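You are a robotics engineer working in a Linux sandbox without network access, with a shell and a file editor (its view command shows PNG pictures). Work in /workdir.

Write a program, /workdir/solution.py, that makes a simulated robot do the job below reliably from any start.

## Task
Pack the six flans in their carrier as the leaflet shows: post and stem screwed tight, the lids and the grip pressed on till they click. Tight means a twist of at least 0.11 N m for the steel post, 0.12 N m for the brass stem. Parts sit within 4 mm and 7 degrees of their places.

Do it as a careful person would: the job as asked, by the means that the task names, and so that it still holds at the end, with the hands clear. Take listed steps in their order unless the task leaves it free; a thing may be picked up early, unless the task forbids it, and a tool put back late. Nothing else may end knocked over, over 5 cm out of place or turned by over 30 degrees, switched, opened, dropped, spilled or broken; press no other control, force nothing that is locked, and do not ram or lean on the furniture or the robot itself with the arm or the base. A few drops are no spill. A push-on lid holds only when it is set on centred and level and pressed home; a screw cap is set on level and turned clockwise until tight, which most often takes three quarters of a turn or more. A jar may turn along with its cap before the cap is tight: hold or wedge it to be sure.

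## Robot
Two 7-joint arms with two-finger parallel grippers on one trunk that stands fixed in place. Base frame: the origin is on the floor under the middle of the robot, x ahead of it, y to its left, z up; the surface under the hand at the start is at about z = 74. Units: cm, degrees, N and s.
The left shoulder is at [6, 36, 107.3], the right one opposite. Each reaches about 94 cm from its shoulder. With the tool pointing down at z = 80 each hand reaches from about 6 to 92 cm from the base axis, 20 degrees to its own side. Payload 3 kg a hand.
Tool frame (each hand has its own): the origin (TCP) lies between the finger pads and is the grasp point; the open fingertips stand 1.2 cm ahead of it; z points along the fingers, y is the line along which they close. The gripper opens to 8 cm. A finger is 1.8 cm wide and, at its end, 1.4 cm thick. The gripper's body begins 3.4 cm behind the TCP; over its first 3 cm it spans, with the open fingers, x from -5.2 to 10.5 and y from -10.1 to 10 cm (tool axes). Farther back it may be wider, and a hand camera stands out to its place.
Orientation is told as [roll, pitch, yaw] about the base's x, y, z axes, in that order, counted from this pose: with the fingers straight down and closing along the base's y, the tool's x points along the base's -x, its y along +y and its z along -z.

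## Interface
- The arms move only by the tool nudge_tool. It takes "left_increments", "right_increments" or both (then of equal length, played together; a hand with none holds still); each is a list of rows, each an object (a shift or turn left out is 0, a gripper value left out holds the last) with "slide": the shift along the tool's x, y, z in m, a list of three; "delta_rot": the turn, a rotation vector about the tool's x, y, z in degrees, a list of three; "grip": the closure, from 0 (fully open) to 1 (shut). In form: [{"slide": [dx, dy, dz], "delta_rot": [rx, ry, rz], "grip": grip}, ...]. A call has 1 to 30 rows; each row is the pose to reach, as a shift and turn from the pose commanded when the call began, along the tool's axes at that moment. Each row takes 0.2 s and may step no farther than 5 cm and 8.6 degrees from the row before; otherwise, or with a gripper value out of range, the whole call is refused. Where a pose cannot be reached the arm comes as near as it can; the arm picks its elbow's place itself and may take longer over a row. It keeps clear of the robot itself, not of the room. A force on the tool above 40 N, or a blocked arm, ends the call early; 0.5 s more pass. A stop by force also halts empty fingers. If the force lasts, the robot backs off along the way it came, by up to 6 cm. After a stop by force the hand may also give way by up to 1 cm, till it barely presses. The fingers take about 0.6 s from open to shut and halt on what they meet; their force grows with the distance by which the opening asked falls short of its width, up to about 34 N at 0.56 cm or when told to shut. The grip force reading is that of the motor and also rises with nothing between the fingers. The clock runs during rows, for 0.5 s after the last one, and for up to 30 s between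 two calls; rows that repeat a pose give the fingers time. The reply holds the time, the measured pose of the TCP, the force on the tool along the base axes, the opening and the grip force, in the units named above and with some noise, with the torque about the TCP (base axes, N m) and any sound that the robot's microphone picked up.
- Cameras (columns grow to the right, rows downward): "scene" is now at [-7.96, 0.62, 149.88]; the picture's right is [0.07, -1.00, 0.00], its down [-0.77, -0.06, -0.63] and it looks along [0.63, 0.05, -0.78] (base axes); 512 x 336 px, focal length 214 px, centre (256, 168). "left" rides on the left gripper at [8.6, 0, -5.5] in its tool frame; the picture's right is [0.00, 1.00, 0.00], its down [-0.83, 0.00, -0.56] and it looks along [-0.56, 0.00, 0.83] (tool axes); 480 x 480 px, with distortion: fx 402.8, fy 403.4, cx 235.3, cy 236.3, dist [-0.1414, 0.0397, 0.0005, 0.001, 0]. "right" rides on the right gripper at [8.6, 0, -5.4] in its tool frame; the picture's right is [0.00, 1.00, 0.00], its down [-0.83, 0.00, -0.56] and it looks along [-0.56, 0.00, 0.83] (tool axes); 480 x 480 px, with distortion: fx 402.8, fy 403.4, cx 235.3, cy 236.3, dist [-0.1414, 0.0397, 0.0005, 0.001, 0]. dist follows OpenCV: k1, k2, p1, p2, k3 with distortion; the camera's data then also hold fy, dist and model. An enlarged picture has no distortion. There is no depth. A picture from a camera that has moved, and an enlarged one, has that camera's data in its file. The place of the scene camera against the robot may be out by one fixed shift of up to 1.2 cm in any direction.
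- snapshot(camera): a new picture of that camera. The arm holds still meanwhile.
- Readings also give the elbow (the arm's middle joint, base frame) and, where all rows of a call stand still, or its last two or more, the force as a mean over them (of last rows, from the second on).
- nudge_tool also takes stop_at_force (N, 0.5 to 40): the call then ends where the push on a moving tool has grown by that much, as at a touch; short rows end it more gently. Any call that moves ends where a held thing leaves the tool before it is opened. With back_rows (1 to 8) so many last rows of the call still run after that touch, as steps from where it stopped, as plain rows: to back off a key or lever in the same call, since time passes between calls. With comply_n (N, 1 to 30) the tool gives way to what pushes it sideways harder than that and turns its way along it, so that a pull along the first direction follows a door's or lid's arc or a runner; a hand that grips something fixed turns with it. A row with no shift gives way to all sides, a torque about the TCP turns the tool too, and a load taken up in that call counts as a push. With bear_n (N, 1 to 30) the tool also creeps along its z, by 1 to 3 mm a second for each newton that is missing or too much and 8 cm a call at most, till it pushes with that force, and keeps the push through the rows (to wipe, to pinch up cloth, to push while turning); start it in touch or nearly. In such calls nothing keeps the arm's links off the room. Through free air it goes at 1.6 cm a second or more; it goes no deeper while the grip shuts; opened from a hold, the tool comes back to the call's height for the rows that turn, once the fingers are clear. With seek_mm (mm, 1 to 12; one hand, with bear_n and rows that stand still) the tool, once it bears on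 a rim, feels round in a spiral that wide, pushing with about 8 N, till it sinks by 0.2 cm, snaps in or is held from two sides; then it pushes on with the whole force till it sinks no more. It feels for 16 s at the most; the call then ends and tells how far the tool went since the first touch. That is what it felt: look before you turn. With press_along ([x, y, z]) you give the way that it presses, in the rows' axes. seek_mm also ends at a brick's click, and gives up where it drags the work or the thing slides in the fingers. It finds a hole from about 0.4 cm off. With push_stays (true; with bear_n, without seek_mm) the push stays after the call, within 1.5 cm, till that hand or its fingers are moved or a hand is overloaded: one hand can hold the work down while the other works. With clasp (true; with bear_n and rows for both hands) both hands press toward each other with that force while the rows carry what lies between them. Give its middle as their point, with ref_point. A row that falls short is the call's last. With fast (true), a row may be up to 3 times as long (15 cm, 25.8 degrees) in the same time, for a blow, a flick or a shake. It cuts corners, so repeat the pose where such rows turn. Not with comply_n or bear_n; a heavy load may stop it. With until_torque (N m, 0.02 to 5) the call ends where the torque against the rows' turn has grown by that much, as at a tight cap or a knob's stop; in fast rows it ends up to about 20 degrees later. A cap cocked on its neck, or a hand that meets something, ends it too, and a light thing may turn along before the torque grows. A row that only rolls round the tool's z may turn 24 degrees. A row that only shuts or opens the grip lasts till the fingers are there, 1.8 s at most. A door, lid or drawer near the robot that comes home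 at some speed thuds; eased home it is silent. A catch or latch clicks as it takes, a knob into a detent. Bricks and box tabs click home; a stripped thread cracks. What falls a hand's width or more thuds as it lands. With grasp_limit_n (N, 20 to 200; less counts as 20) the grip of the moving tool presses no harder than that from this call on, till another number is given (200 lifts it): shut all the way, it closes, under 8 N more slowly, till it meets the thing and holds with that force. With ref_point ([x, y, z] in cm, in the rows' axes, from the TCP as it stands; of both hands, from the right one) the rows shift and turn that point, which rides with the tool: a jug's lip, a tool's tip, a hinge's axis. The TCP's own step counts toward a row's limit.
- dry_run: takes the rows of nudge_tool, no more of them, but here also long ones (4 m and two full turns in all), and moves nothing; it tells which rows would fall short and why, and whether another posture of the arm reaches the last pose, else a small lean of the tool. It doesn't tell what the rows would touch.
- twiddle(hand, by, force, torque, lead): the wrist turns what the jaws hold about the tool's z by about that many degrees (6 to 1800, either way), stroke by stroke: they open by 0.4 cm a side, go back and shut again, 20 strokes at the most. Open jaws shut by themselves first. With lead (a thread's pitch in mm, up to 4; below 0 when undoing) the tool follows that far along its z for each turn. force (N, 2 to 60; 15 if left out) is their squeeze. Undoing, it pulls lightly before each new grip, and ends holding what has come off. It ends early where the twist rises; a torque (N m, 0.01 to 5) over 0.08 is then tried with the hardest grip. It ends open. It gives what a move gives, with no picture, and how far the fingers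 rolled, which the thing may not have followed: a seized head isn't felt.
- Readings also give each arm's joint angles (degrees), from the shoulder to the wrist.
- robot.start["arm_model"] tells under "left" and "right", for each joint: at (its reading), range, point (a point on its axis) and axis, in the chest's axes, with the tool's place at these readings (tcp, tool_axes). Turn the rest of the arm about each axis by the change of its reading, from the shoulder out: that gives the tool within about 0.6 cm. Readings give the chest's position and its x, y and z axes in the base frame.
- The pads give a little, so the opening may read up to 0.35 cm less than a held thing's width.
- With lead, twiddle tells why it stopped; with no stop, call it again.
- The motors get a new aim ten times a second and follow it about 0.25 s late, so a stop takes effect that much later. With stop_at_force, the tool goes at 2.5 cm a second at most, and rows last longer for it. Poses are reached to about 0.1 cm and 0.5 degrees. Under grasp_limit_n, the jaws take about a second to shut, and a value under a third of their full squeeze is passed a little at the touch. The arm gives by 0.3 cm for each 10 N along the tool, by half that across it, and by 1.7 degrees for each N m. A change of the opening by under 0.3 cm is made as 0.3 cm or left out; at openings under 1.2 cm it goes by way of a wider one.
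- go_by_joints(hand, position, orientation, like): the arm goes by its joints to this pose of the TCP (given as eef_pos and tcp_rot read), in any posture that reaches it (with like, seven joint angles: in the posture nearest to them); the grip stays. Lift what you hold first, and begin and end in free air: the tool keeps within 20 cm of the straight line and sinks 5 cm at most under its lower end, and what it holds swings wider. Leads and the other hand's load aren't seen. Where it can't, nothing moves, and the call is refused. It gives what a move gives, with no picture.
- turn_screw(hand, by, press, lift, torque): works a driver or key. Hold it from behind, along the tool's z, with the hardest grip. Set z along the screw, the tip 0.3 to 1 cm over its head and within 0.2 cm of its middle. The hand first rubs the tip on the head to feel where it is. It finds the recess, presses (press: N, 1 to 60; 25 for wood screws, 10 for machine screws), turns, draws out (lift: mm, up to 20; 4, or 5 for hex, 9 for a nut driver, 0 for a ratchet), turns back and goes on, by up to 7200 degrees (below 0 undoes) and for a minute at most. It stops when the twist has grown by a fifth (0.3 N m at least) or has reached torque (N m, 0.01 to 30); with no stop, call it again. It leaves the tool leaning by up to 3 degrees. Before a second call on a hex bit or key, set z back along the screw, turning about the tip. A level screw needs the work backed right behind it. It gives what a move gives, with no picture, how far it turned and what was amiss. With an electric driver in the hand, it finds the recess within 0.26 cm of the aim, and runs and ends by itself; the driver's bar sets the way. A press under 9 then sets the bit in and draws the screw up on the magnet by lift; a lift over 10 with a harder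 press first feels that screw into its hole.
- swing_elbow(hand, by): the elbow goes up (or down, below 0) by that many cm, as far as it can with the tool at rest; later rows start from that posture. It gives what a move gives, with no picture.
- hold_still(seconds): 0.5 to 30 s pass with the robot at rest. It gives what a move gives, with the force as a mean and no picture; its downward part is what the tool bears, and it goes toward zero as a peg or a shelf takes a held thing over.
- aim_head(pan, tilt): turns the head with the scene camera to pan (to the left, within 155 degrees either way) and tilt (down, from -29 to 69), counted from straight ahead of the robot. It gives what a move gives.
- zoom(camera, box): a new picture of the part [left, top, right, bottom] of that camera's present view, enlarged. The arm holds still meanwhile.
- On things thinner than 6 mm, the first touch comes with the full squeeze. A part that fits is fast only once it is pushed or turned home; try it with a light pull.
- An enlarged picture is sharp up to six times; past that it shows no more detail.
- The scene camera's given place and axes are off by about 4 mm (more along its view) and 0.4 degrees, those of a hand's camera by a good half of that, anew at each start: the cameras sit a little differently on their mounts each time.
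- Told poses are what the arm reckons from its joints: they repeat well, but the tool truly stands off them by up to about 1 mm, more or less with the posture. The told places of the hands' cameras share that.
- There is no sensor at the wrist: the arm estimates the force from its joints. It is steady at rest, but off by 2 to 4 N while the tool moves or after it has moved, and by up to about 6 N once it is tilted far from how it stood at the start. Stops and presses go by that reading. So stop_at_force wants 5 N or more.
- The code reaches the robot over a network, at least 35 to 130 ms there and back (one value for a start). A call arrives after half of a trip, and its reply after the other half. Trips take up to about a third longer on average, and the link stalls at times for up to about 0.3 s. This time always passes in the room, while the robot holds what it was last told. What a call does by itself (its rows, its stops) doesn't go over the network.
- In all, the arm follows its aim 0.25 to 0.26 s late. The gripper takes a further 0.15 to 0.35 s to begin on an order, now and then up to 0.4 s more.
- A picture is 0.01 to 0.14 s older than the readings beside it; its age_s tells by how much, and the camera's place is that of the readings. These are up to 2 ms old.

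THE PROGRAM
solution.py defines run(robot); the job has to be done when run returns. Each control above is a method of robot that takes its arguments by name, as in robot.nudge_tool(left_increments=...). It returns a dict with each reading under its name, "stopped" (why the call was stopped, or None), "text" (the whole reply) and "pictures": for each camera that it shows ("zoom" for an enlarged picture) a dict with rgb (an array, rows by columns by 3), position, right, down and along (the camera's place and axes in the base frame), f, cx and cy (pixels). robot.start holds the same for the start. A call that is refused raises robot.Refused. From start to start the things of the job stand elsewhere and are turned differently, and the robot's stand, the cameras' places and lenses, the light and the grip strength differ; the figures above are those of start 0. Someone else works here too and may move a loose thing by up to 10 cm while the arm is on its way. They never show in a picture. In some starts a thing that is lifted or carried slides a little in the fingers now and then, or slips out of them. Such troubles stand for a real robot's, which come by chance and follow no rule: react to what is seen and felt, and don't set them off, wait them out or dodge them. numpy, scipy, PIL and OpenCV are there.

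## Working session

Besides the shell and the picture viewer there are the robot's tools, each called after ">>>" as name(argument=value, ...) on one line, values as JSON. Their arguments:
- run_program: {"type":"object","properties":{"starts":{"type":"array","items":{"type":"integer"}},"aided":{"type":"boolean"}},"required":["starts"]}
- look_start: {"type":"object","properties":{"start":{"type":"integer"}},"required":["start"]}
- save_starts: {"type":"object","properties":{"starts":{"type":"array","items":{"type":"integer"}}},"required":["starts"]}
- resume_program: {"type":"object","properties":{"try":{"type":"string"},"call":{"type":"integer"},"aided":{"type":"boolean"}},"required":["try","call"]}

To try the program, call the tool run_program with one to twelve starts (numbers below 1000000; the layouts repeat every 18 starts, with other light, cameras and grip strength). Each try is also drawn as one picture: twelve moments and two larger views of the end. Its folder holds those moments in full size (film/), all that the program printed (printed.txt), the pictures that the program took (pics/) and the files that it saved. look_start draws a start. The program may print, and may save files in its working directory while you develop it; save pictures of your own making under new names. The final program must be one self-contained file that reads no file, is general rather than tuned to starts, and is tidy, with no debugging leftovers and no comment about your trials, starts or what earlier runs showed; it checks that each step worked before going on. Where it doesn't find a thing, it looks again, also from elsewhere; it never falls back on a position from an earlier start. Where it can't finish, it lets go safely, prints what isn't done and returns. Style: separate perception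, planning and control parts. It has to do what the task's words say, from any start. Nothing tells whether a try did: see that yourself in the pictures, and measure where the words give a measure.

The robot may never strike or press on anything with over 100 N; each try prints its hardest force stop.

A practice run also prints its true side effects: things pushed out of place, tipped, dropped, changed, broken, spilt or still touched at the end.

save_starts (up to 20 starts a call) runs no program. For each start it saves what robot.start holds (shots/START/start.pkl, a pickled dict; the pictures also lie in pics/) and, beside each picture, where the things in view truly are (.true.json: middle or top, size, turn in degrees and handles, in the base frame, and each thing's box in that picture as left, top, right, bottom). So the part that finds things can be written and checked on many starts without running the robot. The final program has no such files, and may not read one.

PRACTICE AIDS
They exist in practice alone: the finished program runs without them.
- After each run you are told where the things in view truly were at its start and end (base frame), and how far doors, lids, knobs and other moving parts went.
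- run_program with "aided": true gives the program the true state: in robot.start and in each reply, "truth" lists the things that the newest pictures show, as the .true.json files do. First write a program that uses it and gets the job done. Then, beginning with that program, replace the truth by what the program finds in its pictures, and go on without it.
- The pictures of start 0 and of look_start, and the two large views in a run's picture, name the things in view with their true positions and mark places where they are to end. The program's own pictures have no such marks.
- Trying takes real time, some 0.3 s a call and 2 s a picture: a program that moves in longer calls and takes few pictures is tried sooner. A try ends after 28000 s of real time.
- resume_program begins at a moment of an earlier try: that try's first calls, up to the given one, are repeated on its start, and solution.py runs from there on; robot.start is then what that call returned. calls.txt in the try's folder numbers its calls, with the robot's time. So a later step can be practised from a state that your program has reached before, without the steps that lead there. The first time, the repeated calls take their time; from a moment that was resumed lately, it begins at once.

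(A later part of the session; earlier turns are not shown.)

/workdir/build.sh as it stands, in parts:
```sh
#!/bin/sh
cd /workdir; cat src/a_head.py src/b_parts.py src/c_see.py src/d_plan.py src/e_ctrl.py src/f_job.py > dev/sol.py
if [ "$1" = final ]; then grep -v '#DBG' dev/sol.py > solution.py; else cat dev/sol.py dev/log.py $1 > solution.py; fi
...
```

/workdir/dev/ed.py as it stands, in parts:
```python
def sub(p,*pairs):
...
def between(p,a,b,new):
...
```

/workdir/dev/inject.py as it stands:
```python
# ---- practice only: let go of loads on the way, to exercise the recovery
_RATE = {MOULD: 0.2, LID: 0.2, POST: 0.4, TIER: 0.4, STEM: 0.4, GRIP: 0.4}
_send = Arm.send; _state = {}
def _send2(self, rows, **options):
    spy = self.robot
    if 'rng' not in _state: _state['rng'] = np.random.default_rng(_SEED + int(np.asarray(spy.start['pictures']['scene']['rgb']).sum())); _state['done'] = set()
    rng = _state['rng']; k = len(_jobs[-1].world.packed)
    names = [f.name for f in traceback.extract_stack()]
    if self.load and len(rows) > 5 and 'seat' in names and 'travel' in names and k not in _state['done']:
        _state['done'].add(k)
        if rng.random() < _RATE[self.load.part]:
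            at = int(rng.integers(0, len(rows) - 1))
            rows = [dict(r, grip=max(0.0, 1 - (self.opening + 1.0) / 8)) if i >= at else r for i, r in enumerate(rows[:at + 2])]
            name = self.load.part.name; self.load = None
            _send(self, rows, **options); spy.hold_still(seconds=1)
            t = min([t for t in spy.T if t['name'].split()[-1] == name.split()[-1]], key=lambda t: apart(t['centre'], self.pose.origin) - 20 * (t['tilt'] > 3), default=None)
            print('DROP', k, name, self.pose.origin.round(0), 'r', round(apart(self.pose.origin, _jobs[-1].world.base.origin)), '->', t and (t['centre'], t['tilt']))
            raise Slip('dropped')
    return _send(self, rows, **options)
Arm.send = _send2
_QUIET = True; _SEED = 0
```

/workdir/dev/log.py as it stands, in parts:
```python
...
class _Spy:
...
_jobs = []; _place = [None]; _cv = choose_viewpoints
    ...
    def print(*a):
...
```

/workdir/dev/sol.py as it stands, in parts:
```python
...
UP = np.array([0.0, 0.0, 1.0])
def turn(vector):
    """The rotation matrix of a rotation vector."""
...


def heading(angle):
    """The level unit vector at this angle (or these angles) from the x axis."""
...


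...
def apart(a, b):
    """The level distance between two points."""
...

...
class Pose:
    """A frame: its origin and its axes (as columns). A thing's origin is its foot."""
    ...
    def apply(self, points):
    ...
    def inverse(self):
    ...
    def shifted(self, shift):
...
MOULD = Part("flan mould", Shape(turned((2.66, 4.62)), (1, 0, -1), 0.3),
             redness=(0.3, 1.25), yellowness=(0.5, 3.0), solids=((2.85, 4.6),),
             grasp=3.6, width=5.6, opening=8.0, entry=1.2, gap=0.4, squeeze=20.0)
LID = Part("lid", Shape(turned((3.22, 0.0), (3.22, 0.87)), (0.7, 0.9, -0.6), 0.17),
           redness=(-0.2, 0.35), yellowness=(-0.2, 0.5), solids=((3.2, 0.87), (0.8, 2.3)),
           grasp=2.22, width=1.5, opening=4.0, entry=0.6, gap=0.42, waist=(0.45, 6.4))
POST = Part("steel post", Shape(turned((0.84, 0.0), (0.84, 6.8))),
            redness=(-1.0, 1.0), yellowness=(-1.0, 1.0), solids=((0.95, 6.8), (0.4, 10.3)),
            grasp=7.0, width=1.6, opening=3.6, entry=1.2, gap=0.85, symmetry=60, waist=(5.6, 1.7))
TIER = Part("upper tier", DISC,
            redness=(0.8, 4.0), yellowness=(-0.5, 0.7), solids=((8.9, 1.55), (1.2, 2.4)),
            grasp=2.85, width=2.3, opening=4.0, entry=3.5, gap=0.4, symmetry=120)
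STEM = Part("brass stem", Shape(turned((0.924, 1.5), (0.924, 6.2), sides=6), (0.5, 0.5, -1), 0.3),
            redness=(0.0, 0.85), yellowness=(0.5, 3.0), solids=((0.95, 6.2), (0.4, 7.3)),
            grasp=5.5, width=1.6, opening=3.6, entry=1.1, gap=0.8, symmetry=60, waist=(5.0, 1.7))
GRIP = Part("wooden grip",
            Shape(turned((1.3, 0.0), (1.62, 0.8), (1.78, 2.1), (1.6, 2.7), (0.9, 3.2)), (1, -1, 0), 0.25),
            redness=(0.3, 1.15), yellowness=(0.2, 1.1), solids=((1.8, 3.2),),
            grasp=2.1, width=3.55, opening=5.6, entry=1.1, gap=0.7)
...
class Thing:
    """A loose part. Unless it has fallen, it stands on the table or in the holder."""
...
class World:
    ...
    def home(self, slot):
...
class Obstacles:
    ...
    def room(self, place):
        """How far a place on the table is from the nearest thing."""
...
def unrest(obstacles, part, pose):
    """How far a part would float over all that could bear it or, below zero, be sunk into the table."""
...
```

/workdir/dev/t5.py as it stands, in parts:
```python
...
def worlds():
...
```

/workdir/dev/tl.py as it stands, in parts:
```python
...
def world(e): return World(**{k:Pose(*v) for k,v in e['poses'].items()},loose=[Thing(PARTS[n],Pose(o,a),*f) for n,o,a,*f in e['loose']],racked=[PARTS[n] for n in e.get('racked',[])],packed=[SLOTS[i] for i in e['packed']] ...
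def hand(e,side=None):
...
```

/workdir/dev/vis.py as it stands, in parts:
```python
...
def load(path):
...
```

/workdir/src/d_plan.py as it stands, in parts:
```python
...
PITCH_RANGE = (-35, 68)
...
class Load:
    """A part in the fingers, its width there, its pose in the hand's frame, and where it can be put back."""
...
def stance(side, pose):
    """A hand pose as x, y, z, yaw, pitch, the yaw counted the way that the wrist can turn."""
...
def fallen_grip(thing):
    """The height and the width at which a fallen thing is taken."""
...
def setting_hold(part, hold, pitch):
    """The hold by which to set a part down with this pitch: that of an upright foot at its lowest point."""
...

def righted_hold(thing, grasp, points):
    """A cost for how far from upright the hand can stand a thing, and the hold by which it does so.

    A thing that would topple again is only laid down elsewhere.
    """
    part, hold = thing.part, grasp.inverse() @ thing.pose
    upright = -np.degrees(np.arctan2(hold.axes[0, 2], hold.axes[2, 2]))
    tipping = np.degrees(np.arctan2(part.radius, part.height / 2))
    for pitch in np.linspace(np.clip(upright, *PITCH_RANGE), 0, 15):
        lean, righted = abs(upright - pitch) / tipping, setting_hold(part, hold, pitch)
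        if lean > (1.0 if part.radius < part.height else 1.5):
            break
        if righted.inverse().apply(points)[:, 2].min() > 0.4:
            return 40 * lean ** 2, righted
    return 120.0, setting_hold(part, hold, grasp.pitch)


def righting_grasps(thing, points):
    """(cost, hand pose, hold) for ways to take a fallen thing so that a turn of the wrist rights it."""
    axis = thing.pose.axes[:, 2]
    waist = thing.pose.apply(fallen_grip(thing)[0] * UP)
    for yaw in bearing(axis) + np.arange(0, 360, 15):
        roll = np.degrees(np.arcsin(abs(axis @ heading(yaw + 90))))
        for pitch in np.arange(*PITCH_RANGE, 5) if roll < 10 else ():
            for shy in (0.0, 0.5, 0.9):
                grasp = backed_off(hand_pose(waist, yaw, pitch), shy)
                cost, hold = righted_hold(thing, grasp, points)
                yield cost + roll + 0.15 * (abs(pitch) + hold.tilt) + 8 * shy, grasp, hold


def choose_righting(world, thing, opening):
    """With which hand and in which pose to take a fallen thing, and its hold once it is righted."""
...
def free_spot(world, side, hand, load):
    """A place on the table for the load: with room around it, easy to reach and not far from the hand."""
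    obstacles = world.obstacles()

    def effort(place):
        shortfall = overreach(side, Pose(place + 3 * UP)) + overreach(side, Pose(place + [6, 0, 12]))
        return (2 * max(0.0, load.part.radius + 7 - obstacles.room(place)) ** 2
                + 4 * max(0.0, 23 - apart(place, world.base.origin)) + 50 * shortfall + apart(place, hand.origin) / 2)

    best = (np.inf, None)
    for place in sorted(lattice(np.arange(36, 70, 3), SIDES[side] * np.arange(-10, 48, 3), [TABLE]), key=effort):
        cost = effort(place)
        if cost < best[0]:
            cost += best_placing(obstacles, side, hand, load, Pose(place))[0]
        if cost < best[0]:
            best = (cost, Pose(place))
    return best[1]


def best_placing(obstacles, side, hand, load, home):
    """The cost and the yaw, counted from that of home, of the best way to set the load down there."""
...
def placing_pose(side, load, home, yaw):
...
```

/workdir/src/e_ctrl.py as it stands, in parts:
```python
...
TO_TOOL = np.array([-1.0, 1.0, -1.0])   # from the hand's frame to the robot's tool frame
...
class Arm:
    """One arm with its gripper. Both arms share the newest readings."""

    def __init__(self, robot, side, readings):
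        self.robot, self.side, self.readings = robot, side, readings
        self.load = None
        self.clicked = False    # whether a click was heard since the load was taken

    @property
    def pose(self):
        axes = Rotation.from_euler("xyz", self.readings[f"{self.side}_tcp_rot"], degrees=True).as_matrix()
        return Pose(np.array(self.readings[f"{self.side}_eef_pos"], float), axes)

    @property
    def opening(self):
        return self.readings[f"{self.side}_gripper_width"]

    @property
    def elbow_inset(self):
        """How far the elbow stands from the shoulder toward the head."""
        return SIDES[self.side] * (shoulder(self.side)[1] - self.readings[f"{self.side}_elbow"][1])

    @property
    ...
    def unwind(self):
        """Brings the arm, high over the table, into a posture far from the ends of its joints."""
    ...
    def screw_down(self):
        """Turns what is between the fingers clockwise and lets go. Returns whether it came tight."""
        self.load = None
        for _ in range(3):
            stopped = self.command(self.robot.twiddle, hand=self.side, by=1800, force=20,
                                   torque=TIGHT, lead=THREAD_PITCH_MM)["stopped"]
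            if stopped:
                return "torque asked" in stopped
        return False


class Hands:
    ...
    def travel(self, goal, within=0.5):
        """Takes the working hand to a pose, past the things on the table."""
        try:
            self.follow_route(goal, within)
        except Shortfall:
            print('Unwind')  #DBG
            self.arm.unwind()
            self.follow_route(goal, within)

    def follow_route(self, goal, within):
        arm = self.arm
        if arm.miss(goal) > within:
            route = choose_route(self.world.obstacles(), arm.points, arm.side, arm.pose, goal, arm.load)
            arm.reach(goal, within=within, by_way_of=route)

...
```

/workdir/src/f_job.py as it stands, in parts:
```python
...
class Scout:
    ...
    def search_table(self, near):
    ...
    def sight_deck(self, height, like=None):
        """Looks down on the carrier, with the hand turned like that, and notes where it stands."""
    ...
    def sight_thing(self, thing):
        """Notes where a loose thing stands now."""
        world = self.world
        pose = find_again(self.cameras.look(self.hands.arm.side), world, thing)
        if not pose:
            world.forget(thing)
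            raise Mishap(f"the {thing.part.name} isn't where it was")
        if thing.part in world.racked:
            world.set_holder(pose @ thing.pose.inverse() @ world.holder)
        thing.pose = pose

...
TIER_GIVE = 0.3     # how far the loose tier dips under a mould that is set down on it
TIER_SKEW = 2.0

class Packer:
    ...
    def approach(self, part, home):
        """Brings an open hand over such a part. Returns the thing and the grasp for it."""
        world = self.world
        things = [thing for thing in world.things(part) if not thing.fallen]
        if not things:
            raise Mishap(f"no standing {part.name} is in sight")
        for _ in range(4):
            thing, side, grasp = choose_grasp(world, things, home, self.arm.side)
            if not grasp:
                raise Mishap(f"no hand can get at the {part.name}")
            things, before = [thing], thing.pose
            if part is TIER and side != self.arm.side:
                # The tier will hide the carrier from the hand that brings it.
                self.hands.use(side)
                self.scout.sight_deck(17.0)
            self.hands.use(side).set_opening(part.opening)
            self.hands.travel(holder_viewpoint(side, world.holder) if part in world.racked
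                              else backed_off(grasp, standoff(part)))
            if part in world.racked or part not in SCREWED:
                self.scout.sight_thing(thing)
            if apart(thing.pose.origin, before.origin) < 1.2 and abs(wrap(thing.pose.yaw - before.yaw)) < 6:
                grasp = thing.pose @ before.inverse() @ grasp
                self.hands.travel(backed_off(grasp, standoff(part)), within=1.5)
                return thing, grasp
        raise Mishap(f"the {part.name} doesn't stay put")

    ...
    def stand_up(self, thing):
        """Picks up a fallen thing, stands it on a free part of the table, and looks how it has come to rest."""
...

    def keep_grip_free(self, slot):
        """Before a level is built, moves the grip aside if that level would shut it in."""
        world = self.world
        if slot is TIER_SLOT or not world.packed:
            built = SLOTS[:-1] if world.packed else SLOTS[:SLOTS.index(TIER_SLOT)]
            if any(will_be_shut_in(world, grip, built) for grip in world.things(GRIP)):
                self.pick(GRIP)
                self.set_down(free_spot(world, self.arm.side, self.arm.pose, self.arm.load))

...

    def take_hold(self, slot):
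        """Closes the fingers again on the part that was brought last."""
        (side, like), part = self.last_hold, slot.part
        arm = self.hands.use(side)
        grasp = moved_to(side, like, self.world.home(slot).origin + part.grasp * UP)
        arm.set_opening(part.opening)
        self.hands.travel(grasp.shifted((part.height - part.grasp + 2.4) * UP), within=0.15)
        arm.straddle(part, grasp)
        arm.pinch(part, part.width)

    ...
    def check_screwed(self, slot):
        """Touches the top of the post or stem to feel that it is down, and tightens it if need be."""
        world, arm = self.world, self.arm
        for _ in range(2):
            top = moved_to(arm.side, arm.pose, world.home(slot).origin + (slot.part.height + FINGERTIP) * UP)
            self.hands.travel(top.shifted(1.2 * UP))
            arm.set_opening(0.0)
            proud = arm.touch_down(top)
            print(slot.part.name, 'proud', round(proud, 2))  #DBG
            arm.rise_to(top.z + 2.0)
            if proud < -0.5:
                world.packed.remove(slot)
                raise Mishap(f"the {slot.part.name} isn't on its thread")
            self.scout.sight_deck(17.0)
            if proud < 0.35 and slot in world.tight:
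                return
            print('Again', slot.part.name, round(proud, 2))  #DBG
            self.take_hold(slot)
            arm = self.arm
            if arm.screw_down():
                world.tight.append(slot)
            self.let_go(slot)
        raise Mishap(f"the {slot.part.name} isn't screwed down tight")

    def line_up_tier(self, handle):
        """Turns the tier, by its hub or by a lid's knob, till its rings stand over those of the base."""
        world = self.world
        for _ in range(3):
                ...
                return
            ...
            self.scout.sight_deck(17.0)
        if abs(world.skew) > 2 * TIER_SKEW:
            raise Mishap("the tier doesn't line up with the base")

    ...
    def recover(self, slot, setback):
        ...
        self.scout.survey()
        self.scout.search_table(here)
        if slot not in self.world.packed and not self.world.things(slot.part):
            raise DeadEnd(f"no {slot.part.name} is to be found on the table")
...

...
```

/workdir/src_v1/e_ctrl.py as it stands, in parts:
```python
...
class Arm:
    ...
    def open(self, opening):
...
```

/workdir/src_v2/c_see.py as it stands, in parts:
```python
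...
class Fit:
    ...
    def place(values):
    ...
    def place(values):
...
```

```bash
cd /workdir && python - <<'E'
exec(open('dev/ed.py').read())
between('src/d_plan.py','def righted_hold','def righting_grasps','''def righted_hold(thing, grasp, points):
    """A cost for how far from upright the hand can stand a thing, and the hold by which it does so.

    A thing that would topple again is laid on its side, to be taken anew in the open.
    """
    part, hold = thing.part, grasp.inverse() @ thing.pose
    upright = -np.degrees(np.arctan2(hold.axes[0, 2], hold.axes[2, 2]))
    tipping = np.degrees(np.arctan2(part.radius, part.height / 2))
    steady = 1.0 if part.radius < part.height else 1.5
    for aim, most, cost in ((upright, steady, 0.0), (upright - 90 * np.sign(upright), np.inf, 110.0)):
        for pitch in np.linspace(np.clip(aim, *PITCH_RANGE), 0, 15):
            lean, righted = abs(aim - pitch) / tipping, setting_hold(part, hold, pitch)
            if lean > most:
                break
            if righted.inverse().apply(points)[:, 2].min() > 0.3:
                return cost + 40 * lean ** 2, righted
    return np.inf, hold


''')
sub('src/d_plan.py',
('''    """A place on the table for the load: with room around it, easy to reach and not far from the hand."""
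    obstacles = world.obstacles()
''','''    """A new place on the table for the load: with room around it, easy to reach and not far from the hand."""
    obstacles, span = world.obstacles(), load.part.radius + 7
'''),
('''        return (2 * max(0.0, load.part.radius + 7 - obstacles.room(place)) ** 2
                + 4 * max(0.0, 23 - apart(place, world.base.origin)) + 50 * shortfall + apart(place, hand.origin) / 2)
''','''        way = apart(place, hand.origin)
        return (2 * max(0.0, span - min(way, obstacles.room(place))) ** 2
                + 4 * max(0.0, 23 - apart(place, world.base.origin)) + 50 * shortfall + way / 2)
'''))
sub('src/e_ctrl.py',
('''    @property
    def points(self):''','''    @property
    def wound(self):
        """Whether the shoulder has come near the end of its turn."""
        return abs(self.readings[f"{self.side}_joint angles"][0]) > 110

    @property
    def points(self):'''),
('''        try:
            self.follow_route(goal, within)
        except Shortfall:
            print('Unwind')  #DBG
            self.arm.unwind()
            self.follow_route(goal, within)
''','''        try:
            self.follow_route(goal, within)
            cramped = self.arm.wound and not self.arm.load
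        except Shortfall:
            print('Shortfall')  #DBG
            cramped = True
        if cramped:
            print('Unwind')  #DBG
            self.arm.unwind()
            self.follow_route(goal, within)
'''))
sub('src/f_job.py',
('''    def take_hold(self, slot):
        """Closes the fingers again on the part that was brought last."""''','''    def take_hold(self, slot, proud=0.0):
        """Closes the fingers again on the part that was brought last, which stands so far above its place."""'''),
("self.world.home(slot).origin + part.grasp * UP)","self.world.home(slot).origin + (part.grasp + proud) * UP)"),
('''        world, arm = self.world, self.arm
        for _ in range(2):
            top =''','''        world = self.world
        for _ in range(2):
            self.scout.sight_deck(17.0)
            arm = self.arm
            top ='''),
('''            self.scout.sight_deck(17.0)
            if proud < 0.35''','''            if proud < 0.35'''),
('''            self.take_hold(slot)
            arm = self.arm
            if arm.screw_down():''','''            self.take_hold(slot, max(proud, 0.0))
            if self.arm.screw_down():'''),
('''        self.scout.search_table(here)
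''','''        self.stand_up_all()
        self.scout.search_table(here)
'''),
('''        for _ in range(3):
            for thing in [thing for thing in self.world.loose if thing.fallen]:
                self.stand_up(thing)
''','''        self.stand_up_all()
'''),
('''    def keep_grip_free(''','''    def stand_up_all(self):
        for _ in range(3):
            for thing in [thing for thing in self.world.loose if thing.fallen]:
                self.stand_up(thing)

    def keep_grip_free('''),
("TIER_SKEW = 2.0","TIER_SKEW = 1.5"),("> 2 * TIER_SKEW","> 3 * TIER_SKEW"))
sub('dev/inject.py',
("_RATE = {MOULD: 0.2, LID: 0.2, POST: 0.4, TIER: 0.4, STEM: 0.4, GRIP: 0.4}","_RATE = {MOULD: 0.2, LID: 0.2, POST: 0.5, TIER: 0.5, STEM: 0.5, GRIP: 0.6}"),
("            rows = [dict","""            if rng.random() < 0.75:
                want = rng.uniform(4, 11); d = [apart(self.pose.apply(TO_TOOL * np.array(r['slide']) * 100), _jobs[-1].world.base.origin) for r in rows]
                at = max(0, int(np.argmin(np.abs(np.array(d) - want))) - 1)
            rows = [dict"""),
("_SEED = 0","_SEED = 1"))
E
./build.sh dev/inject.py; cat > dev/t11.py <<'E'
__name__='x'; exec(open('dev/t5.py').read())
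sol.print=print
run,w=next(worlds()); w.loose=[]; w.racked=[]
for part,tilts in ((MOULD,(82,180)),(LID,(147,170,180,90)),(GRIP,(70,90)),(POST,(90,)),(STEM,(90,)),(TIER,(20,170))):
    for tilt in tilts:
        p=Pose(np.array([55,-30,80.]),turn(tilt*heading(40))); p=p.shifted(-unrest(w.obstacles(),part,p)*UP)
        th=Thing(part,p,True); t=time.time(); print(part.name,tilt,end=' ')
        try:
            side,g,hold=choose_righting(w,th,min(fallen_grip(th)[1]+2.4,8)); L=Load(part,fallen_grip(th)[1],hold,p); s=free_spot(w,side,g,L); c,yaw=best_placing(w.obstacles(),side,g,L,s); P=placing_pose(side,L,s,yaw)
            print('    ',s.origin,round(c),stance(side,P),'ends tilt',round((P@g.inverse()@p).tilt),round(time.time()-t,1))
        except Mishap as m: print(m)
E
python dev/t11.py
```

```text
flan mould 82 Righting 13 right [ 57.3 -32.7  77.3 130.  -10. ] 68
     [ 48. -29.  74.] 3 [ 47.87 -29.22  77.79  60.    68.  ] ends tilt 4 0.6
flan mould 180 Righting 134 right [ 54.9 -30.2  75.9  55.  -15. ] 63
     [ 48. -23.  74.] 1 [ 46.64 -25.36  77.4   60.    63.14] ends tilt 102 1.0
lid 147 Righting 44 right [ 55.3 -30.4  76.5 130.  -30. ] 63
     [ 48. -23.  74.] 4 [ 48.03 -22.92  77.07  70.    63.14] ends tilt 54 0.9
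lid 170 Righting 66 right [ 55.3 -30.4  76.7 130.  -30. ] 68
     [ 48. -23.  74.] 7 [ 48.14 -22.62  77.51  70.    68.  ] ends tilt 72 1.4
lid 180 Righting 77 right [ 54.7 -30.4  76.6  55.  -30. ] 68
     [ 48. -23.  74.] 4 [ 48.19 -22.66  77.57  60.    68.  ] ends tilt 82 1.2
lid 90 Righting 16 right [ 55.3 -30.3  77.2 130.  -20. ] 44
     [ 48. -23.  74.] 9 [ 47.93 -23.19  75.82  70.    43.71] ends tilt 26 1.4
wooden grip 70 Righting 12 right [ 56.3 -31.5  76.4 130.  -10. ] 56
     [ 48. -29.  74.] 4 [ 47.92 -29.14  76.23  60.    55.71] ends tilt 4 0.8
wooden grip 90 Righting 20 right [ 56.5 -31.8  76.2 130.  -25. ] 56
     [ 48. -29.  74.] 1 [ 48.04 -28.94  76.64  60.    55.71] ends tilt 9 0.3
steel post 90 Righting 30 right [ 58.8 -34.5  75.8 130.  -20. ] 68
     [ 51. -35.  74.] 1 [ 51.32 -34.45  79.97  60.    68.  ] ends tilt 2 0.1
brass stem 90 Righting 29 right [ 58.4 -34.1  75.8 130.  -20. ] 68
     [ 66. -32.  74.] 1 [ 66.33 -31.43  79.37  60.    68.  ] ends tilt 2 0.1
upper tier 20 Righting 4 right [ 55.6 -30.7  79.7 130.  -15. ] 5
     [ 42. -23.  74.] 0 [ 42.   -23.    76.85 120.     5.  ] ends tilt 0 0.1
upper tier 170 Righting 223 right [ 55.3 -30.4  75.2 130.   -0. ] 68
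     [ 48. -44.  74.] 2 [ 46.05 -44.    82.74   0.    68.  ] ends tilt 102 1.1
```

>>> run_program(starts=[25,29,30,33,35,36], aided=true)

```text
start 25: the program ran to its end; ended at 1077 s after 515 calls; force stops 0; side effects: none; picture: runs/019_start25/film.png
truly, at the start (base frame, cm): flan carrier base middle [60.7, 0.8, 75.4], turned -90.0 degrees; upper flan tier middle [64.4, 25.4, 75.2], turned -93.0 degrees; filled flan mould middle [47.7, -28.5, 76.3], turned 97.0 degrees; filled flan mould middle [41.6, -15.8, 76.3], turned 178.0 degrees; filled flan mould middle [82.7, -40.0, 76.3], turned -18.0 degrees; filled flan mould middle [50.2, -38.9, 76.3], turned 1.0 degrees; filled flan mould middle [51.9, -14.9, 76.3], turned -179.0 degrees; filled flan mould middle [62.2, -28.1, 76.3], turned 60.0 degrees; steel post middle [76.1, -13.4, 79.6], turned -86.0 degrees; brass stem middle [76.6, -19.7, 78.1], turned -86.0 degrees; wooden grip middle [66.6, -16.3, 75.6], turned -6.0 degrees; white flan lid middle [43.5, 5.6, 75.1], turned -67.0 degrees; white flan lid middle [45.8, 22.3, 75.1], turned 157.0 degrees; white flan lid middle [51.4, 45.7, 75.1], turned -89.0 degrees; white flan lid middle [69.6, 42.8, 75.1], turned -97.0 degrees; white flan lid middle [83.5, 31.4, 75.1], turned -51.0 degrees
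truly, at the end (base frame, cm): flan carrier base middle [60.8, 0.8, 75.4], turned -90.0 degrees; upper flan tier middle [60.7, 0.8, 83.6], turned -91.0 degrees; filled flan mould middle [57.8, -4.1, 85.1], turned 97.0 degrees; filled flan mould middle [58.0, 5.6, 77.5], turned -162.0 degrees; filled flan mould middle [66.3, 0.8, 85.1], turned -9.0 degrees; filled flan mould middle [57.9, -4.0, 77.5], turned -178.0 degrees; filled flan mould middle [58.0, 5.8, 85.1], turned 104.0 degrees; steel post middle [60.8, 0.8, 80.8], turned -59.0 degrees; brass stem middle [60.8, 0.8, 88.5], turned -79.0 degrees; wooden grip middle [60.8, 0.8, 92.6], turned -6.0 degrees; white flan lid middle [58.0, 5.6, 80.4], turned -66.0 degrees; white flan lid middle [58.0, 5.8, 88.0], turned 157.0 degrees; white flan lid middle [57.8, -4.1, 88.0], turned -104.0 degrees; white flan lid middle [66.3, 0.8, 88.0], turned -96.0 degrees; white flan lid middle [57.9, -4.0, 80.4], turned 10.0 degrees
[50] DROP 0 flan mould [58. -4. 81.] r 6 -> ([57.8, -4.3, 77.5], 0)
[50] Setback: dropped.
[60] Fallen flan mould [57.8 -4.2 77.7] 2 0.78 unrest 0.0
[134] DROP 4 lid [58. -4. 83.] r 6 -> ([58.0, 5.6, 80.4], 0)
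[134] Setback: dropped.
[145] Fallen lid [57.7 -4.1 80.5] 1 1.0 unrest 0.0
[152] Righting 4 right [57.6 -4.1 81.6 23.5 -0. ] 1
[172] Fallen lid [ 41.9 -13.9  75.2] 1 0.91 unrest -0.1
[224] DROP 6 steel post [68. -6. 90.] r 10 -> ([69.7, -7.6, 79.1], 0)
[224] Setback: dropped.
[235] Fallen steel post [69.6 -7.6 79.2] 0 0.72 unrest 0.0
[314] DROP 9 flan mould [61. -7. 92.] r 8 -> ([57.7, -4.3, 84.8], 4)
[314] Setback: dropped.
[325] Fallen flan mould [ 59.1 -12.3  76.2] 3 0.72 unrest -0.2
[418] DROP 13 lid [58. -4. 92.] r 6 -> ([57.9, -4.1, 80.4], 0)
[418] Setback: dropped.
[429] Unwind
[461] Skew -1.7
[485] Seek brass stem 0.48
[512] The six flans are packed.
packed 16 cpu 85

start 29: the program ran to its end; ended at 485 s after 260 calls; force stops 0; side effects: none; picture: runs/019_start29/film.png
truly, at the start (base frame, cm): flan carrier base middle [65.0, -5.0, 75.4], turned -90.0 degrees; upper flan tier middle [72.5, 16.4, 75.2], turned -91.0 degrees; filled flan mould middle [49.7, -17.9, 76.3], turned 71.0 degrees; filled flan mould middle [88.6, -36.6, 76.3], turned -62.0 degrees; filled flan mould middle [66.5, -47.6, 76.3], turned 81.0 degrees; filled flan mould middle [58.2, -24.3, 76.3], turned 97.0 degrees; filled flan mould middle [50.1, -7.6, 76.3], turned 109.0 degrees; filled flan mould middle [58.0, -36.5, 76.3], turned -109.0 degrees; steel post middle [75.1, -27.4, 79.6], turned -102.0 degrees; brass stem middle [73.8, -33.7, 78.1], turned -102.0 degrees; wooden grip middle [79.6, -13.6, 75.6], turned -61.0 degrees; white flan lid middle [49.3, 6.4, 75.1], turned -145.0 degrees; white flan lid middle [55.9, 17.7, 75.1], turned -4.0 degrees; white flan lid middle [39.7, 28.5, 75.1], turned -70.0 degrees; white flan lid middle [55.3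, 34.2, 75.1], turned -84.0 degrees; white flan lid middle [85.5, 39.5, 75.1], turned -144.0 degrees
truly, at the end (base frame, cm): flan carrier base middle [65.0, -5.0, 75.4], turned -90.0 degrees; upper flan tier middle [72.5, 16.4, 75.2], turned -91.0 degrees; filled flan mould middle [62.3, -0.1, 77.5], turned 71.0 degrees; filled flan mould middle [88.6, -36.6, 76.3], turned -62.0 degrees; filled flan mould middle [70.6, -5.0, 77.5], turned 20.0 degrees; filled flan mould middle [58.2, -24.3, 76.3], turned 97.0 degrees; filled flan mould middle [62.1, -9.9, 77.5], turned 110.0 degrees; filled flan mould middle [58.0, -36.5, 76.3], turned -109.0 degrees; steel post middle [75.1, -27.4, 79.6], turned -102.0 degrees; brass stem middle [73.8, -33.7, 78.1], turned -102.0 degrees; wooden grip middle [79.6, -13.6, 75.6], turned -61.0 degrees; white flan lid middle [62.3, -0.1, 80.4], turned -146.0 degrees; white flan lid middle [55.9, 17.7, 75.1], turned -4.0 degrees; white flan lid middle [39.7, 28.5, 75.1], turned -70.0 degrees; white flan lid middle [55.3, 34.2, 75.1], turned -84.0 degrees; white flan lid middle [72.8, 1.3, 76.0], turned -146.0 degrees
[50] DROP 0 flan mould [ 62. -10.  81.] r 6 -> ([62.0, -9.9, 77.5], 0)
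[50] Setback: dropped.
[60] Fallen flan mould [62.1 -9.9 77.8] 1 0.75 unrest 0.0
[97] DROP 2 flan mould [ 65. -15.  85.] r 10 -> ([65.4, -19.6, 76.3], 0)
[97] Setback: dropped.
[107] Fallen flan mould [ 65.4 -19.6  76.3] 4 0.83 unrest -0.1
[183] DROP 5 lid [72. -1. 84.] r 8 -> ([72.8, 1.3, 76.0], 15)
[183] Setback: dropped.
[195] Fallen lid [72.7  1.3 76.1] 15 0.93 unrest 0.0
[197] Unwind
[205] Righting 6 right [72.9  1.5 77.1 41.6  5. ] 10
[207] Shortfall
[207] Unwind
[210] Setback: the right arm fell short of its aim.
[217] Righting 6 right [72.9  1.5 77.1 41.6  5. ] 10
[219] Shortfall
[219] Unwind
[222] Setback: the right arm fell short of its aim.
[229] Righting 6 right [72.9  1.5 77.1 41.6  5. ] 10
[231] Shortfall
[231] Unwind
[234] Setback: the right arm fell short of its aim.
[241] Righting 6 right [72.9  1.5 77.1 41.6  5. ] 10
[243] Shortfall
[243] Unwind
[246] Setback: the right arm fell short of its aim.
[253] Righting 6 right [72.9  1.5 77.1 41.6  5. ] 10
[255] Shortfall
[255] Unwind
[258] Setback: the right arm fell short of its aim.
[258] Giving up: the lid isn't in its place after 6 attempts. Not done: lid, steel post, upper tier, flan mould, flan mould, flan mould, lid, lid, lid, brass stem, wooden grip.
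packed 5 cpu 53

start 30: the program ran to its end; ended at 788 s after 364 calls; force stops 0; side effects: none; picture: runs/019_start30/film.png
truly, at the start (base frame, cm): flan carrier base middle [60.0, 5.0, 75.4], turned -90.0 degrees; upper flan tier middle [67.5, 27.7, 75.2], turned 95.0 degrees; filled flan mould middle [55.1, -33.5, 76.3], turned 128.0 degrees; filled flan mould middle [55.3, -17.5, 76.3], turned 82.0 degrees; filled flan mould middle [34.6, -16.9, 76.3], turned 83.0 degrees; filled flan mould middle [64.8, -13.4, 76.3], turned 16.0 degrees; filled flan mould middle [74.6, 5.8, 76.3], turned 67.0 degrees; filled flan mould middle [69.4, -26.9, 76.3], turned -17.0 degrees; steel post middle [75.7, -10.5, 79.6], turned -85.0 degrees; brass stem middle [76.3, -16.8, 78.1], turned -85.0 degrees; wooden grip middle [82.6, 35.6, 75.6], turned -145.0 degrees; white flan lid middle [45.1, -2.4, 75.1], turned 91.0 degrees; white flan lid middle [36.4, 36.2, 75.1], turned -104.0 degrees; white flan lid middle [37.4, 21.0, 75.1], turned 108.0 degrees; white flan lid middle [50.8, 43.7, 75.1], turned 173.0 degrees; white flan lid middle [79.2, 45.9, 75.1], turned 134.0 degrees
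truly, at the end (base frame, cm): flan carrier base middle [60.0, 4.9, 75.4], turned -90.0 degrees; upper flan tier middle [60.0, 5.0, 83.6], turned 149.0 degrees; filled flan mould middle [57.3, 10.0, 85.1], turned 178.0 degrees; filled flan mould middle [57.2, 0.2, 85.1], turned 81.0 degrees; filled flan mould middle [57.1, 9.9, 77.5], turned 103.0 degrees; filled flan mould middle [57.2, 0.1, 77.5], turned 16.0 degrees; filled flan mould middle [65.7, 5.0, 77.5], turned 68.0 degrees; filled flan mould middle [65.6, 4.9, 85.1], turned -37.0 degrees; steel post middle [60.0, 4.9, 80.8], turned -60.0 degrees; brass stem middle [60.0, 4.9, 88.5], turned -79.0 degrees; wooden grip middle [60.0, 4.9, 92.6], turned -147.0 degrees; white flan lid middle [57.2, 0.1, 80.4], turned 91.0 degrees; white flan lid middle [57.2, 0.2, 88.0], turned -105.0 degrees; white flan lid middle [57.3, 10.0, 88.0], turned 107.0 degrees; white flan lid middle [57.1, 9.9, 80.4], turned 173.0 degrees; white flan lid middle [65.6, 4.9, 88.0], turned 135.0 degrees
[193] Seek upper tier 0.02
[309] Skew -2.3
[357] Seek wooden grip 0.0
[361] The six flans are packed.
packed 16 cpu 20

start 33: the program ran to its end; ended at 2327 s after 937 calls; force stops 0; side effects: flan grip on the floor; picture: runs/019_start33/film.png
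truly, at the start (base frame, cm): flan carrier base middle [61.3, 10.7, 75.4], turned -92.0 degrees; upper flan tier middle [70.4, 33.2, 75.2], turned -87.0 degrees; filled flan mould middle [55.0, -11.8, 76.3], turned 159.0 degrees; filled flan mould middle [42.2, 6.1, 76.3], turned 50.0 degrees; filled flan mould middle [47.1, -20.3, 76.3], turned -94.0 degrees; filled flan mould middle [65.5, -8.2, 76.3], turned -39.0 degrees; filled flan mould middle [44.4, -5.0, 76.3], turned 25.0 degrees; filled flan mould middle [58.7, -27.3, 76.3], turned -159.0 degrees; steel post middle [76.2, 4.3, 79.6], turned -84.0 degrees; brass stem middle [76.9, -2.0, 78.1], turned -84.0 degrees; wooden grip middle [75.7, 18.6, 75.6], turned 68.0 degrees; white flan lid middle [43.8, 21.5, 75.1], turned 3.0 degrees; white flan lid middle [54.3, 28.2, 75.1], turned 35.0 degrees; white flan lid middle [33.5, 37.6, 75.1], turned -61.0 degrees; white flan lid middle [78.4, 57.5, 75.1], turned -74.0 degrees; white flan lid middle [87.8, 42.9, 75.1], turned 67.0 degrees
truly, at the end (base frame, cm): flan carrier base middle [61.2, 10.7, 75.4], turned -92.0 degrees; upper flan tier middle [61.2, 10.8, 83.6], turned -90.0 degrees; filled flan mould middle [58.4, 15.8, 85.1], turned -171.0 degrees; filled flan mould middle [58.2, 5.8, 77.5], turned 39.0 degrees; filled flan mould middle [58.4, 5.9, 85.1], turned -95.0 degrees; brass stem middle [61.2, 10.7, 88.5], turned -165.0 degrees; white flan lid middle [58.4, 15.8, 88.0], turned 2.0 degrees; white flan lid middle [66.8, 10.8, 88.0], turned -40.0 degrees; white flan lid middle [58.4, 5.9, 88.0], turned 84.0 degrees; white flan lid middle [58.2, 5.8, 80.4], turned 138.0 degrees
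[81] DROP 2 flan mould [45. -1. 82.] r 20 -> ([42.1, -4.6, 76.3], 0)
[81] Setback: dropped.
[92] Fallen flan mould [42.  -4.6 76.3] 2 0.89 unrest -0.1
[94] Unwind
[147] Setback: the lid isn't under the fingers.
[158] Fallen lid [ 72.6 -33.7  75.1] 2 0.96 unrest -0.2
[217] Setback: the steel post slipped out of the fingers.
[228] Fallen steel post [74.8  9.  76.3] 110 0.83 unrest 0.2
[234] Righting 489 left [ 74.8   9.5  76.9 -82.7  -0. ] 20
[237] Setback: the fingers met something on their way to the steel post.
[248] Fallen steel post [74.8  9.1 76.2] 113 0.86 unrest -0.2
[254] Righting 437 left [ 74.8   9.2  77.1 -81.6  20. ] 34
[256] Shortfall
[256] Unwind
[259] Setback: the left arm fell short of its aim.
[266] Righting 437 left [ 74.8   9.2  77.1 -81.6  20. ] 34
[268] Shortfall
[268] Unwind
[271] Setback: the left arm fell short of its aim.
[278] Righting 437 left [ 74.8   9.2  77.1 -81.6  20. ] 34
[298] Fallen steel post [48.8 36.2 75.5] 92 0.77 unrest 0.5
[298] Righting 30 left [ 48.3  36.9  75.8 -59.2 -25. ] 67
[316] Fallen steel post [44.8 44.1 79.1] 0 0.75 unrest -0.1
[363] DROP 7 upper tier [65. 20. 91.] r 10 -> ([67.1, 22.7, 78.3], 21)
[363] Setback: dropped.
[374] Fallen upper tier [67.  22.6 78.4] 22 0.87 unrest -0.0
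[380] Righting 5 left [  67.5   23.    80.  -142.5  -10. ] 12
[399] Fallen upper tier [63.  44.1 75.3] 0 0.95 unrest 0.0
[506] DROP 12 lid [73. 14. 92.] r 12 -> ([74.7, 16.5, 75.1], 0)
[506] Setback: dropped.
[517] Fallen lid [74.6 16.5 75.2] 1 0.9 unrest -0.0
[558] Slide 0.49
[578] DROP 14 brass stem [63.  5. 96.] r 6 -> ([62.2, -3.4, 74.8], 90)
[578] Setback: dropped.
[592] Unwind
[674] Unwind
[694] Fallen brass stem [62.2 -3.3 74.8] 89 0.88 unrest -0.1
[694] Righting 28 right [ 61.4  -4.8  75.8  62.4 -20. ] 68
[714] Fallen brass stem [ 47.9 -11.   77.5] 1 0.83 unrest -0.1
[728] Seek brass stem 0.56
[749] DROP 15 wooden grip [59. 14. 96.] r 4 -> ([76.2, 87.9, 9.6], 76)
[749] Setback: dropped.
[828] Unwind
[916] Unwind
[935] Giving up: no wooden grip is to be found on the table. Not done: wooden grip.
packed 15 cpu 388

start 35: the program ran to its end; ended at 1747 s after 766 calls; force stops 0; side effects: none; picture: runs/019_start35/film.png
truly, at the start (base frame, cm): flan carrier base middle [48.7, -10.2, 75.4], turned 174.0 degrees; upper flan tier middle [68.7, 11.8, 75.2], turned -88.0 degrees; filled flan mould middle [36.3, -37.1, 76.3], turned 174.0 degrees; filled flan mould middle [57.5, -39.8, 76.3], turned -68.0 degrees; filled flan mould middle [62.0, -49.2, 76.3], turned -12.0 degrees; filled flan mould middle [62.1, -30.8, 76.3], turned -111.0 degrees; filled flan mould middle [48.8, -50.5, 76.3], turned -154.0 degrees; filled flan mould middle [45.8, -26.7, 76.3], turned 112.0 degrees; steel post middle [76.8, -14.5, 79.6], turned -90.0 degrees; brass stem middle [76.8, -20.9, 78.1], turned -90.0 degrees; wooden grip middle [66.4, -11.6, 75.6], turned -97.0 degrees; white flan lid middle [41.8, 6.5, 75.1], turned -4.0 degrees;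 white flan lid middle [53.1, 9.1, 75.1], turned -94.0 degrees; white flan lid middle [44.5, 21.8, 75.1], turned -128.0 degrees; white flan lid middle [54.9, 30.8, 75.1], turned -155.0 degrees; white flan lid middle [66.6, 35.8, 75.1], turned -135.0 degrees
truly, at the end (base frame, cm): flan carrier base middle [48.7, -10.2, 75.4], turned 174.0 degrees; upper flan tier middle [48.6, -10.2, 83.6], turned -65.0 degrees; filled flan mould middle [44.0, -6.9, 77.5], turned 147.0 degrees; filled flan mould middle [44.1, -6.9, 85.1], turned -122.0 degrees; filled flan mould middle [53.7, -7.8, 85.1], turned -18.0 degrees; filled flan mould middle [48.2, -15.8, 85.1], turned -131.0 degrees; steel post middle [48.7, -10.2, 80.8], turned -125.0 degrees; brass stem middle [48.7, -10.2, 88.5], turned -106.0 degrees; wooden grip middle [60.1, 11.7, 75.8], turned -97.0 degrees; white flan lid middle [44.0, -6.9, 80.4], turned -1.0 degrees; white flan lid middle [48.2, -15.8, 88.0], turned 160.0 degrees; white flan lid middle [44.1, -6.9, 88.0], turned -134.0 degrees; white flan lid middle [53.7, -7.8, 88.0], turned -161.0 degrees
[67] DROP 1 flan mould [ 56. -14.  85.] r 9 -> ([60.6, -17.2, 76.5], 82)
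[67] Setback: dropped.
[77] Fallen flan mould [ 60.6 -17.1  76.6] 83 0.82 unrest 0.0
[84] Righting 30 right [ 61.7 -17.7  76.8 154.3  -5. ] 68
[102] Fallen flan mould [ 62.8 -29.2  76.2] 7 0.79 unrest -0.3
[122] Unwind
[151] DROP 3 lid [42.  3. 84.] r 15 -> ([41.7, 6.7, 75.1], 0)
[151] Setback: dropped.
[163] Fallen lid [41.7  6.8 75.2] 1 0.91 unrest -0.0
[201] DROP 4 lid [54. -8. 84.] r 6 -> ([62.3, -1.8, 75.1], 180)
[201] Setback: dropped.
[213] Fallen lid [62.1 -1.8 74.8] 168 1.0 unrest -0.5
[223] Righting 77 right [ 61.9  -1.8  76.8   2.2 -25. ] 68
[233] Setback: the right arm fell short of its aim.
[296] DROP 6 steel post [ 54. -17.  90.] r 8 -> ([52.0, -23.9, 74.8], 90)
[296] Setback: dropped.
[307] Fallen steel post [ 52.3 -24.   75.2] 94 0.73 unrest 0.1
[314] Righting 29 right [ 51.9 -24.7  75.9  61.8 -25. ] 68
[327] Unwind
[337] Fallen steel post [ 47.5 -35.8  79. ] 0 0.72 unrest -0.2
[435] Setback: the lid isn't where it was.
[446] Fallen lid [36.5  3.8 74.8] 167 0.98 unrest -0.5
[452] Righting 64 left [ 36.6   4.1  76.8 -87.3 -30. ] 68
[454] Unwind
[465] Unwind
[475] Fallen lid [38.4 19.4 74.4] 168 0.96 unrest -0.9
[475] Righting 69 left [ 38.2  19.2  76.5  36.9 -30. ] 68
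[487] Unwind
[495] Fallen lid [31.1 34.  74.7] 151 0.88 unrest -0.7
[495] Righting 51 left [ 31.1  34.   76.2 -13.   55. ] 35
[506] Unwind
[516] Fallen lid [39.1 39.7 77.4] 90 0.89 unrest 0.2
[516] Righting 15 left [ 38.8  40.3  77.2 -59.7  55. ] 10
[527] Unwind
[535] Fallen lid [48.1 44.1 75.3] 2 0.89 unrest -0.0
[587] Slide 0.3
[629] DROP 15 wooden grip [ 59. -11.  96.] r 11 -> ([60.6, -4.4, 75.6], 179)
[629] Setback: dropped.
[641] Fallen wooden grip [60.5 -4.6 75.6] 12 0.64 unrest -0.2
[654] Setback: the wooden grip isn't where it was.
[679] Setback: the wooden grip isn't where it was.
[704] Setback: the wooden grip isn't where it was.
[732] Setback: the wooden grip isn't where it was.
[744] Fallen wooden grip [60.6 -4.6 75.7] 176 0.67 unrest 0.0
[751] Righting 139 left [  60.9   -4.3   76.  -141.1  -25. ] 56
[760] Setback: the left arm fell short of its aim.
[760] Giving up: the wooden grip isn't in its place after 6 attempts. Not done: wooden grip.
[763] Shortfall
[763] Unwind
packed 15 cpu 187

start 36: the program ran to its end; ended at 612 s after 301 calls; force stops 0; side effects: none; picture: runs/019_start36/film.png
truly, at the start (base frame, cm): flan carrier base middle [52.5, 4.3, 75.4], turned 171.0 degrees; upper flan tier middle [68.9, 29.9, 75.2], turned -79.0 degrees; filled flan mould middle [53.5, -10.5, 76.3], turned -90.0 degrees; filled flan mould middle [43.9, -39.1, 76.3], turned -36.0 degrees; filled flan mould middle [63.7, -38.5, 76.3], turned 34.0 degrees; filled flan mould middle [34.7, -3.6, 76.3], turned -173.0 degrees; filled flan mould middle [75.3, -31.6, 76.3], turned 128.0 degrees; filled flan mould middle [62.8, -17.8, 76.3], turned -30.0 degrees; steel post middle [73.6, -5.9, 79.6], turned -82.0 degrees; brass stem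 middle [74.5, -12.2, 78.1], turned -82.0 degrees; wooden grip middle [66.4, 3.5, 75.6], turned 95.0 degrees; white flan lid middle [53.1, 30.0, 75.1], turned -88.0 degrees; white flan lid middle [40.6, 40.2, 75.1], turned -11.0 degrees; white flan lid middle [52.9, 42.6, 75.1], turned -98.0 degrees; white flan lid middle [36.2, 14.3, 75.1], turned 139.0 degrees; white flan lid middle [66.2, 50.1, 75.1], turned -43.0 degrees
truly, at the end (base frame, cm): flan carrier base middle [52.5, 4.3, 75.4], turned 171.0 degrees; upper flan tier middle [68.9, 29.9, 75.2], turned -79.0 degrees; filled flan mould middle [51.6, -1.3, 77.5], turned -88.0 degrees; filled flan mould middle [43.9, -39.1, 76.3], turned -36.0 degrees; filled flan mould middle [63.7, -38.5, 76.3], turned 34.0 degrees; filled flan mould middle [47.9, 7.8, 77.5], turned -151.0 degrees; filled flan mould middle [57.7, 6.4, 77.5], turned 120.0 degrees; filled flan mould middle [62.8, -17.8, 76.3], turned -30.0 degrees; steel post middle [59.0, 1.0, 80.3], turned -92.0 degrees; brass stem middle [74.5, -12.2, 78.1], turned -82.0 degrees; wooden grip middle [66.4, 3.5, 75.6], turned 95.0 degrees; white flan lid middle [53.1, 30.0, 75.1], turned -88.0 degrees; white flan lid middle [40.6, 40.2, 75.1], turned -11.0 degrees; white flan lid middle [52.9, 42.6, 75.1], turned -98.0 degrees; white flan lid middle [47.9, 7.8, 80.4], turned 142.0 degrees; white flan lid middle [57.7, 6.4, 80.4], turned -41.0 degrees
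[16] Unwind
[29] Unwind
[162] DROP 6 steel post [56.  2. 90.] r 4 -> ([59.0, 0.9, 80.4], 1)
[162] Setback: dropped.
[183] Unwind
[229] Fallen steel post [18.5 42.6 74.8] 90 0.76 unrest -0.0
[229] Righting 45 right [ 18.5  41.9  75.7  89.7 -20. ] 68
[232] Shortfall
[232] Unwind
[235] Setback: the right arm fell short of its aim.
[237] Unwind
[248] Righting 45 right [ 18.5  41.9  75.7  89.7 -20. ] 68
[250] Shortfall
[250] Unwind
[253] Setback: the right arm fell short of its aim.
[255] Shortfall
[255] Unwind
[262] Righting 45 right [ 18.5  41.9  75.7  89.7 -20. ] 68
[264] Shortfall
[264] Unwind
[267] Setback: the right arm fell short of its aim.
[269] Unwind
[277] Righting 45 right [ 18.5  41.9  75.7  89.7 -20. ] 68
[279] Shortfall
[279] Unwind
[282] Setback: the right arm fell short of its aim.
[284] Shortfall
[284] Unwind
[291] Righting 45 right [ 18.5  41.9  75.7  89.7 -20. ] 68
[293] Shortfall
[293] Unwind
[296] Setback: the right arm fell short of its aim.
[296] Giving up: the steel post isn't in its place after 6 attempts. Not done: steel post, upper tier, flan mould, flan mould, flan mould, lid, lid, lid, brass stem, wooden grip.
[298] Unwind
packed 6 cpu 68
```

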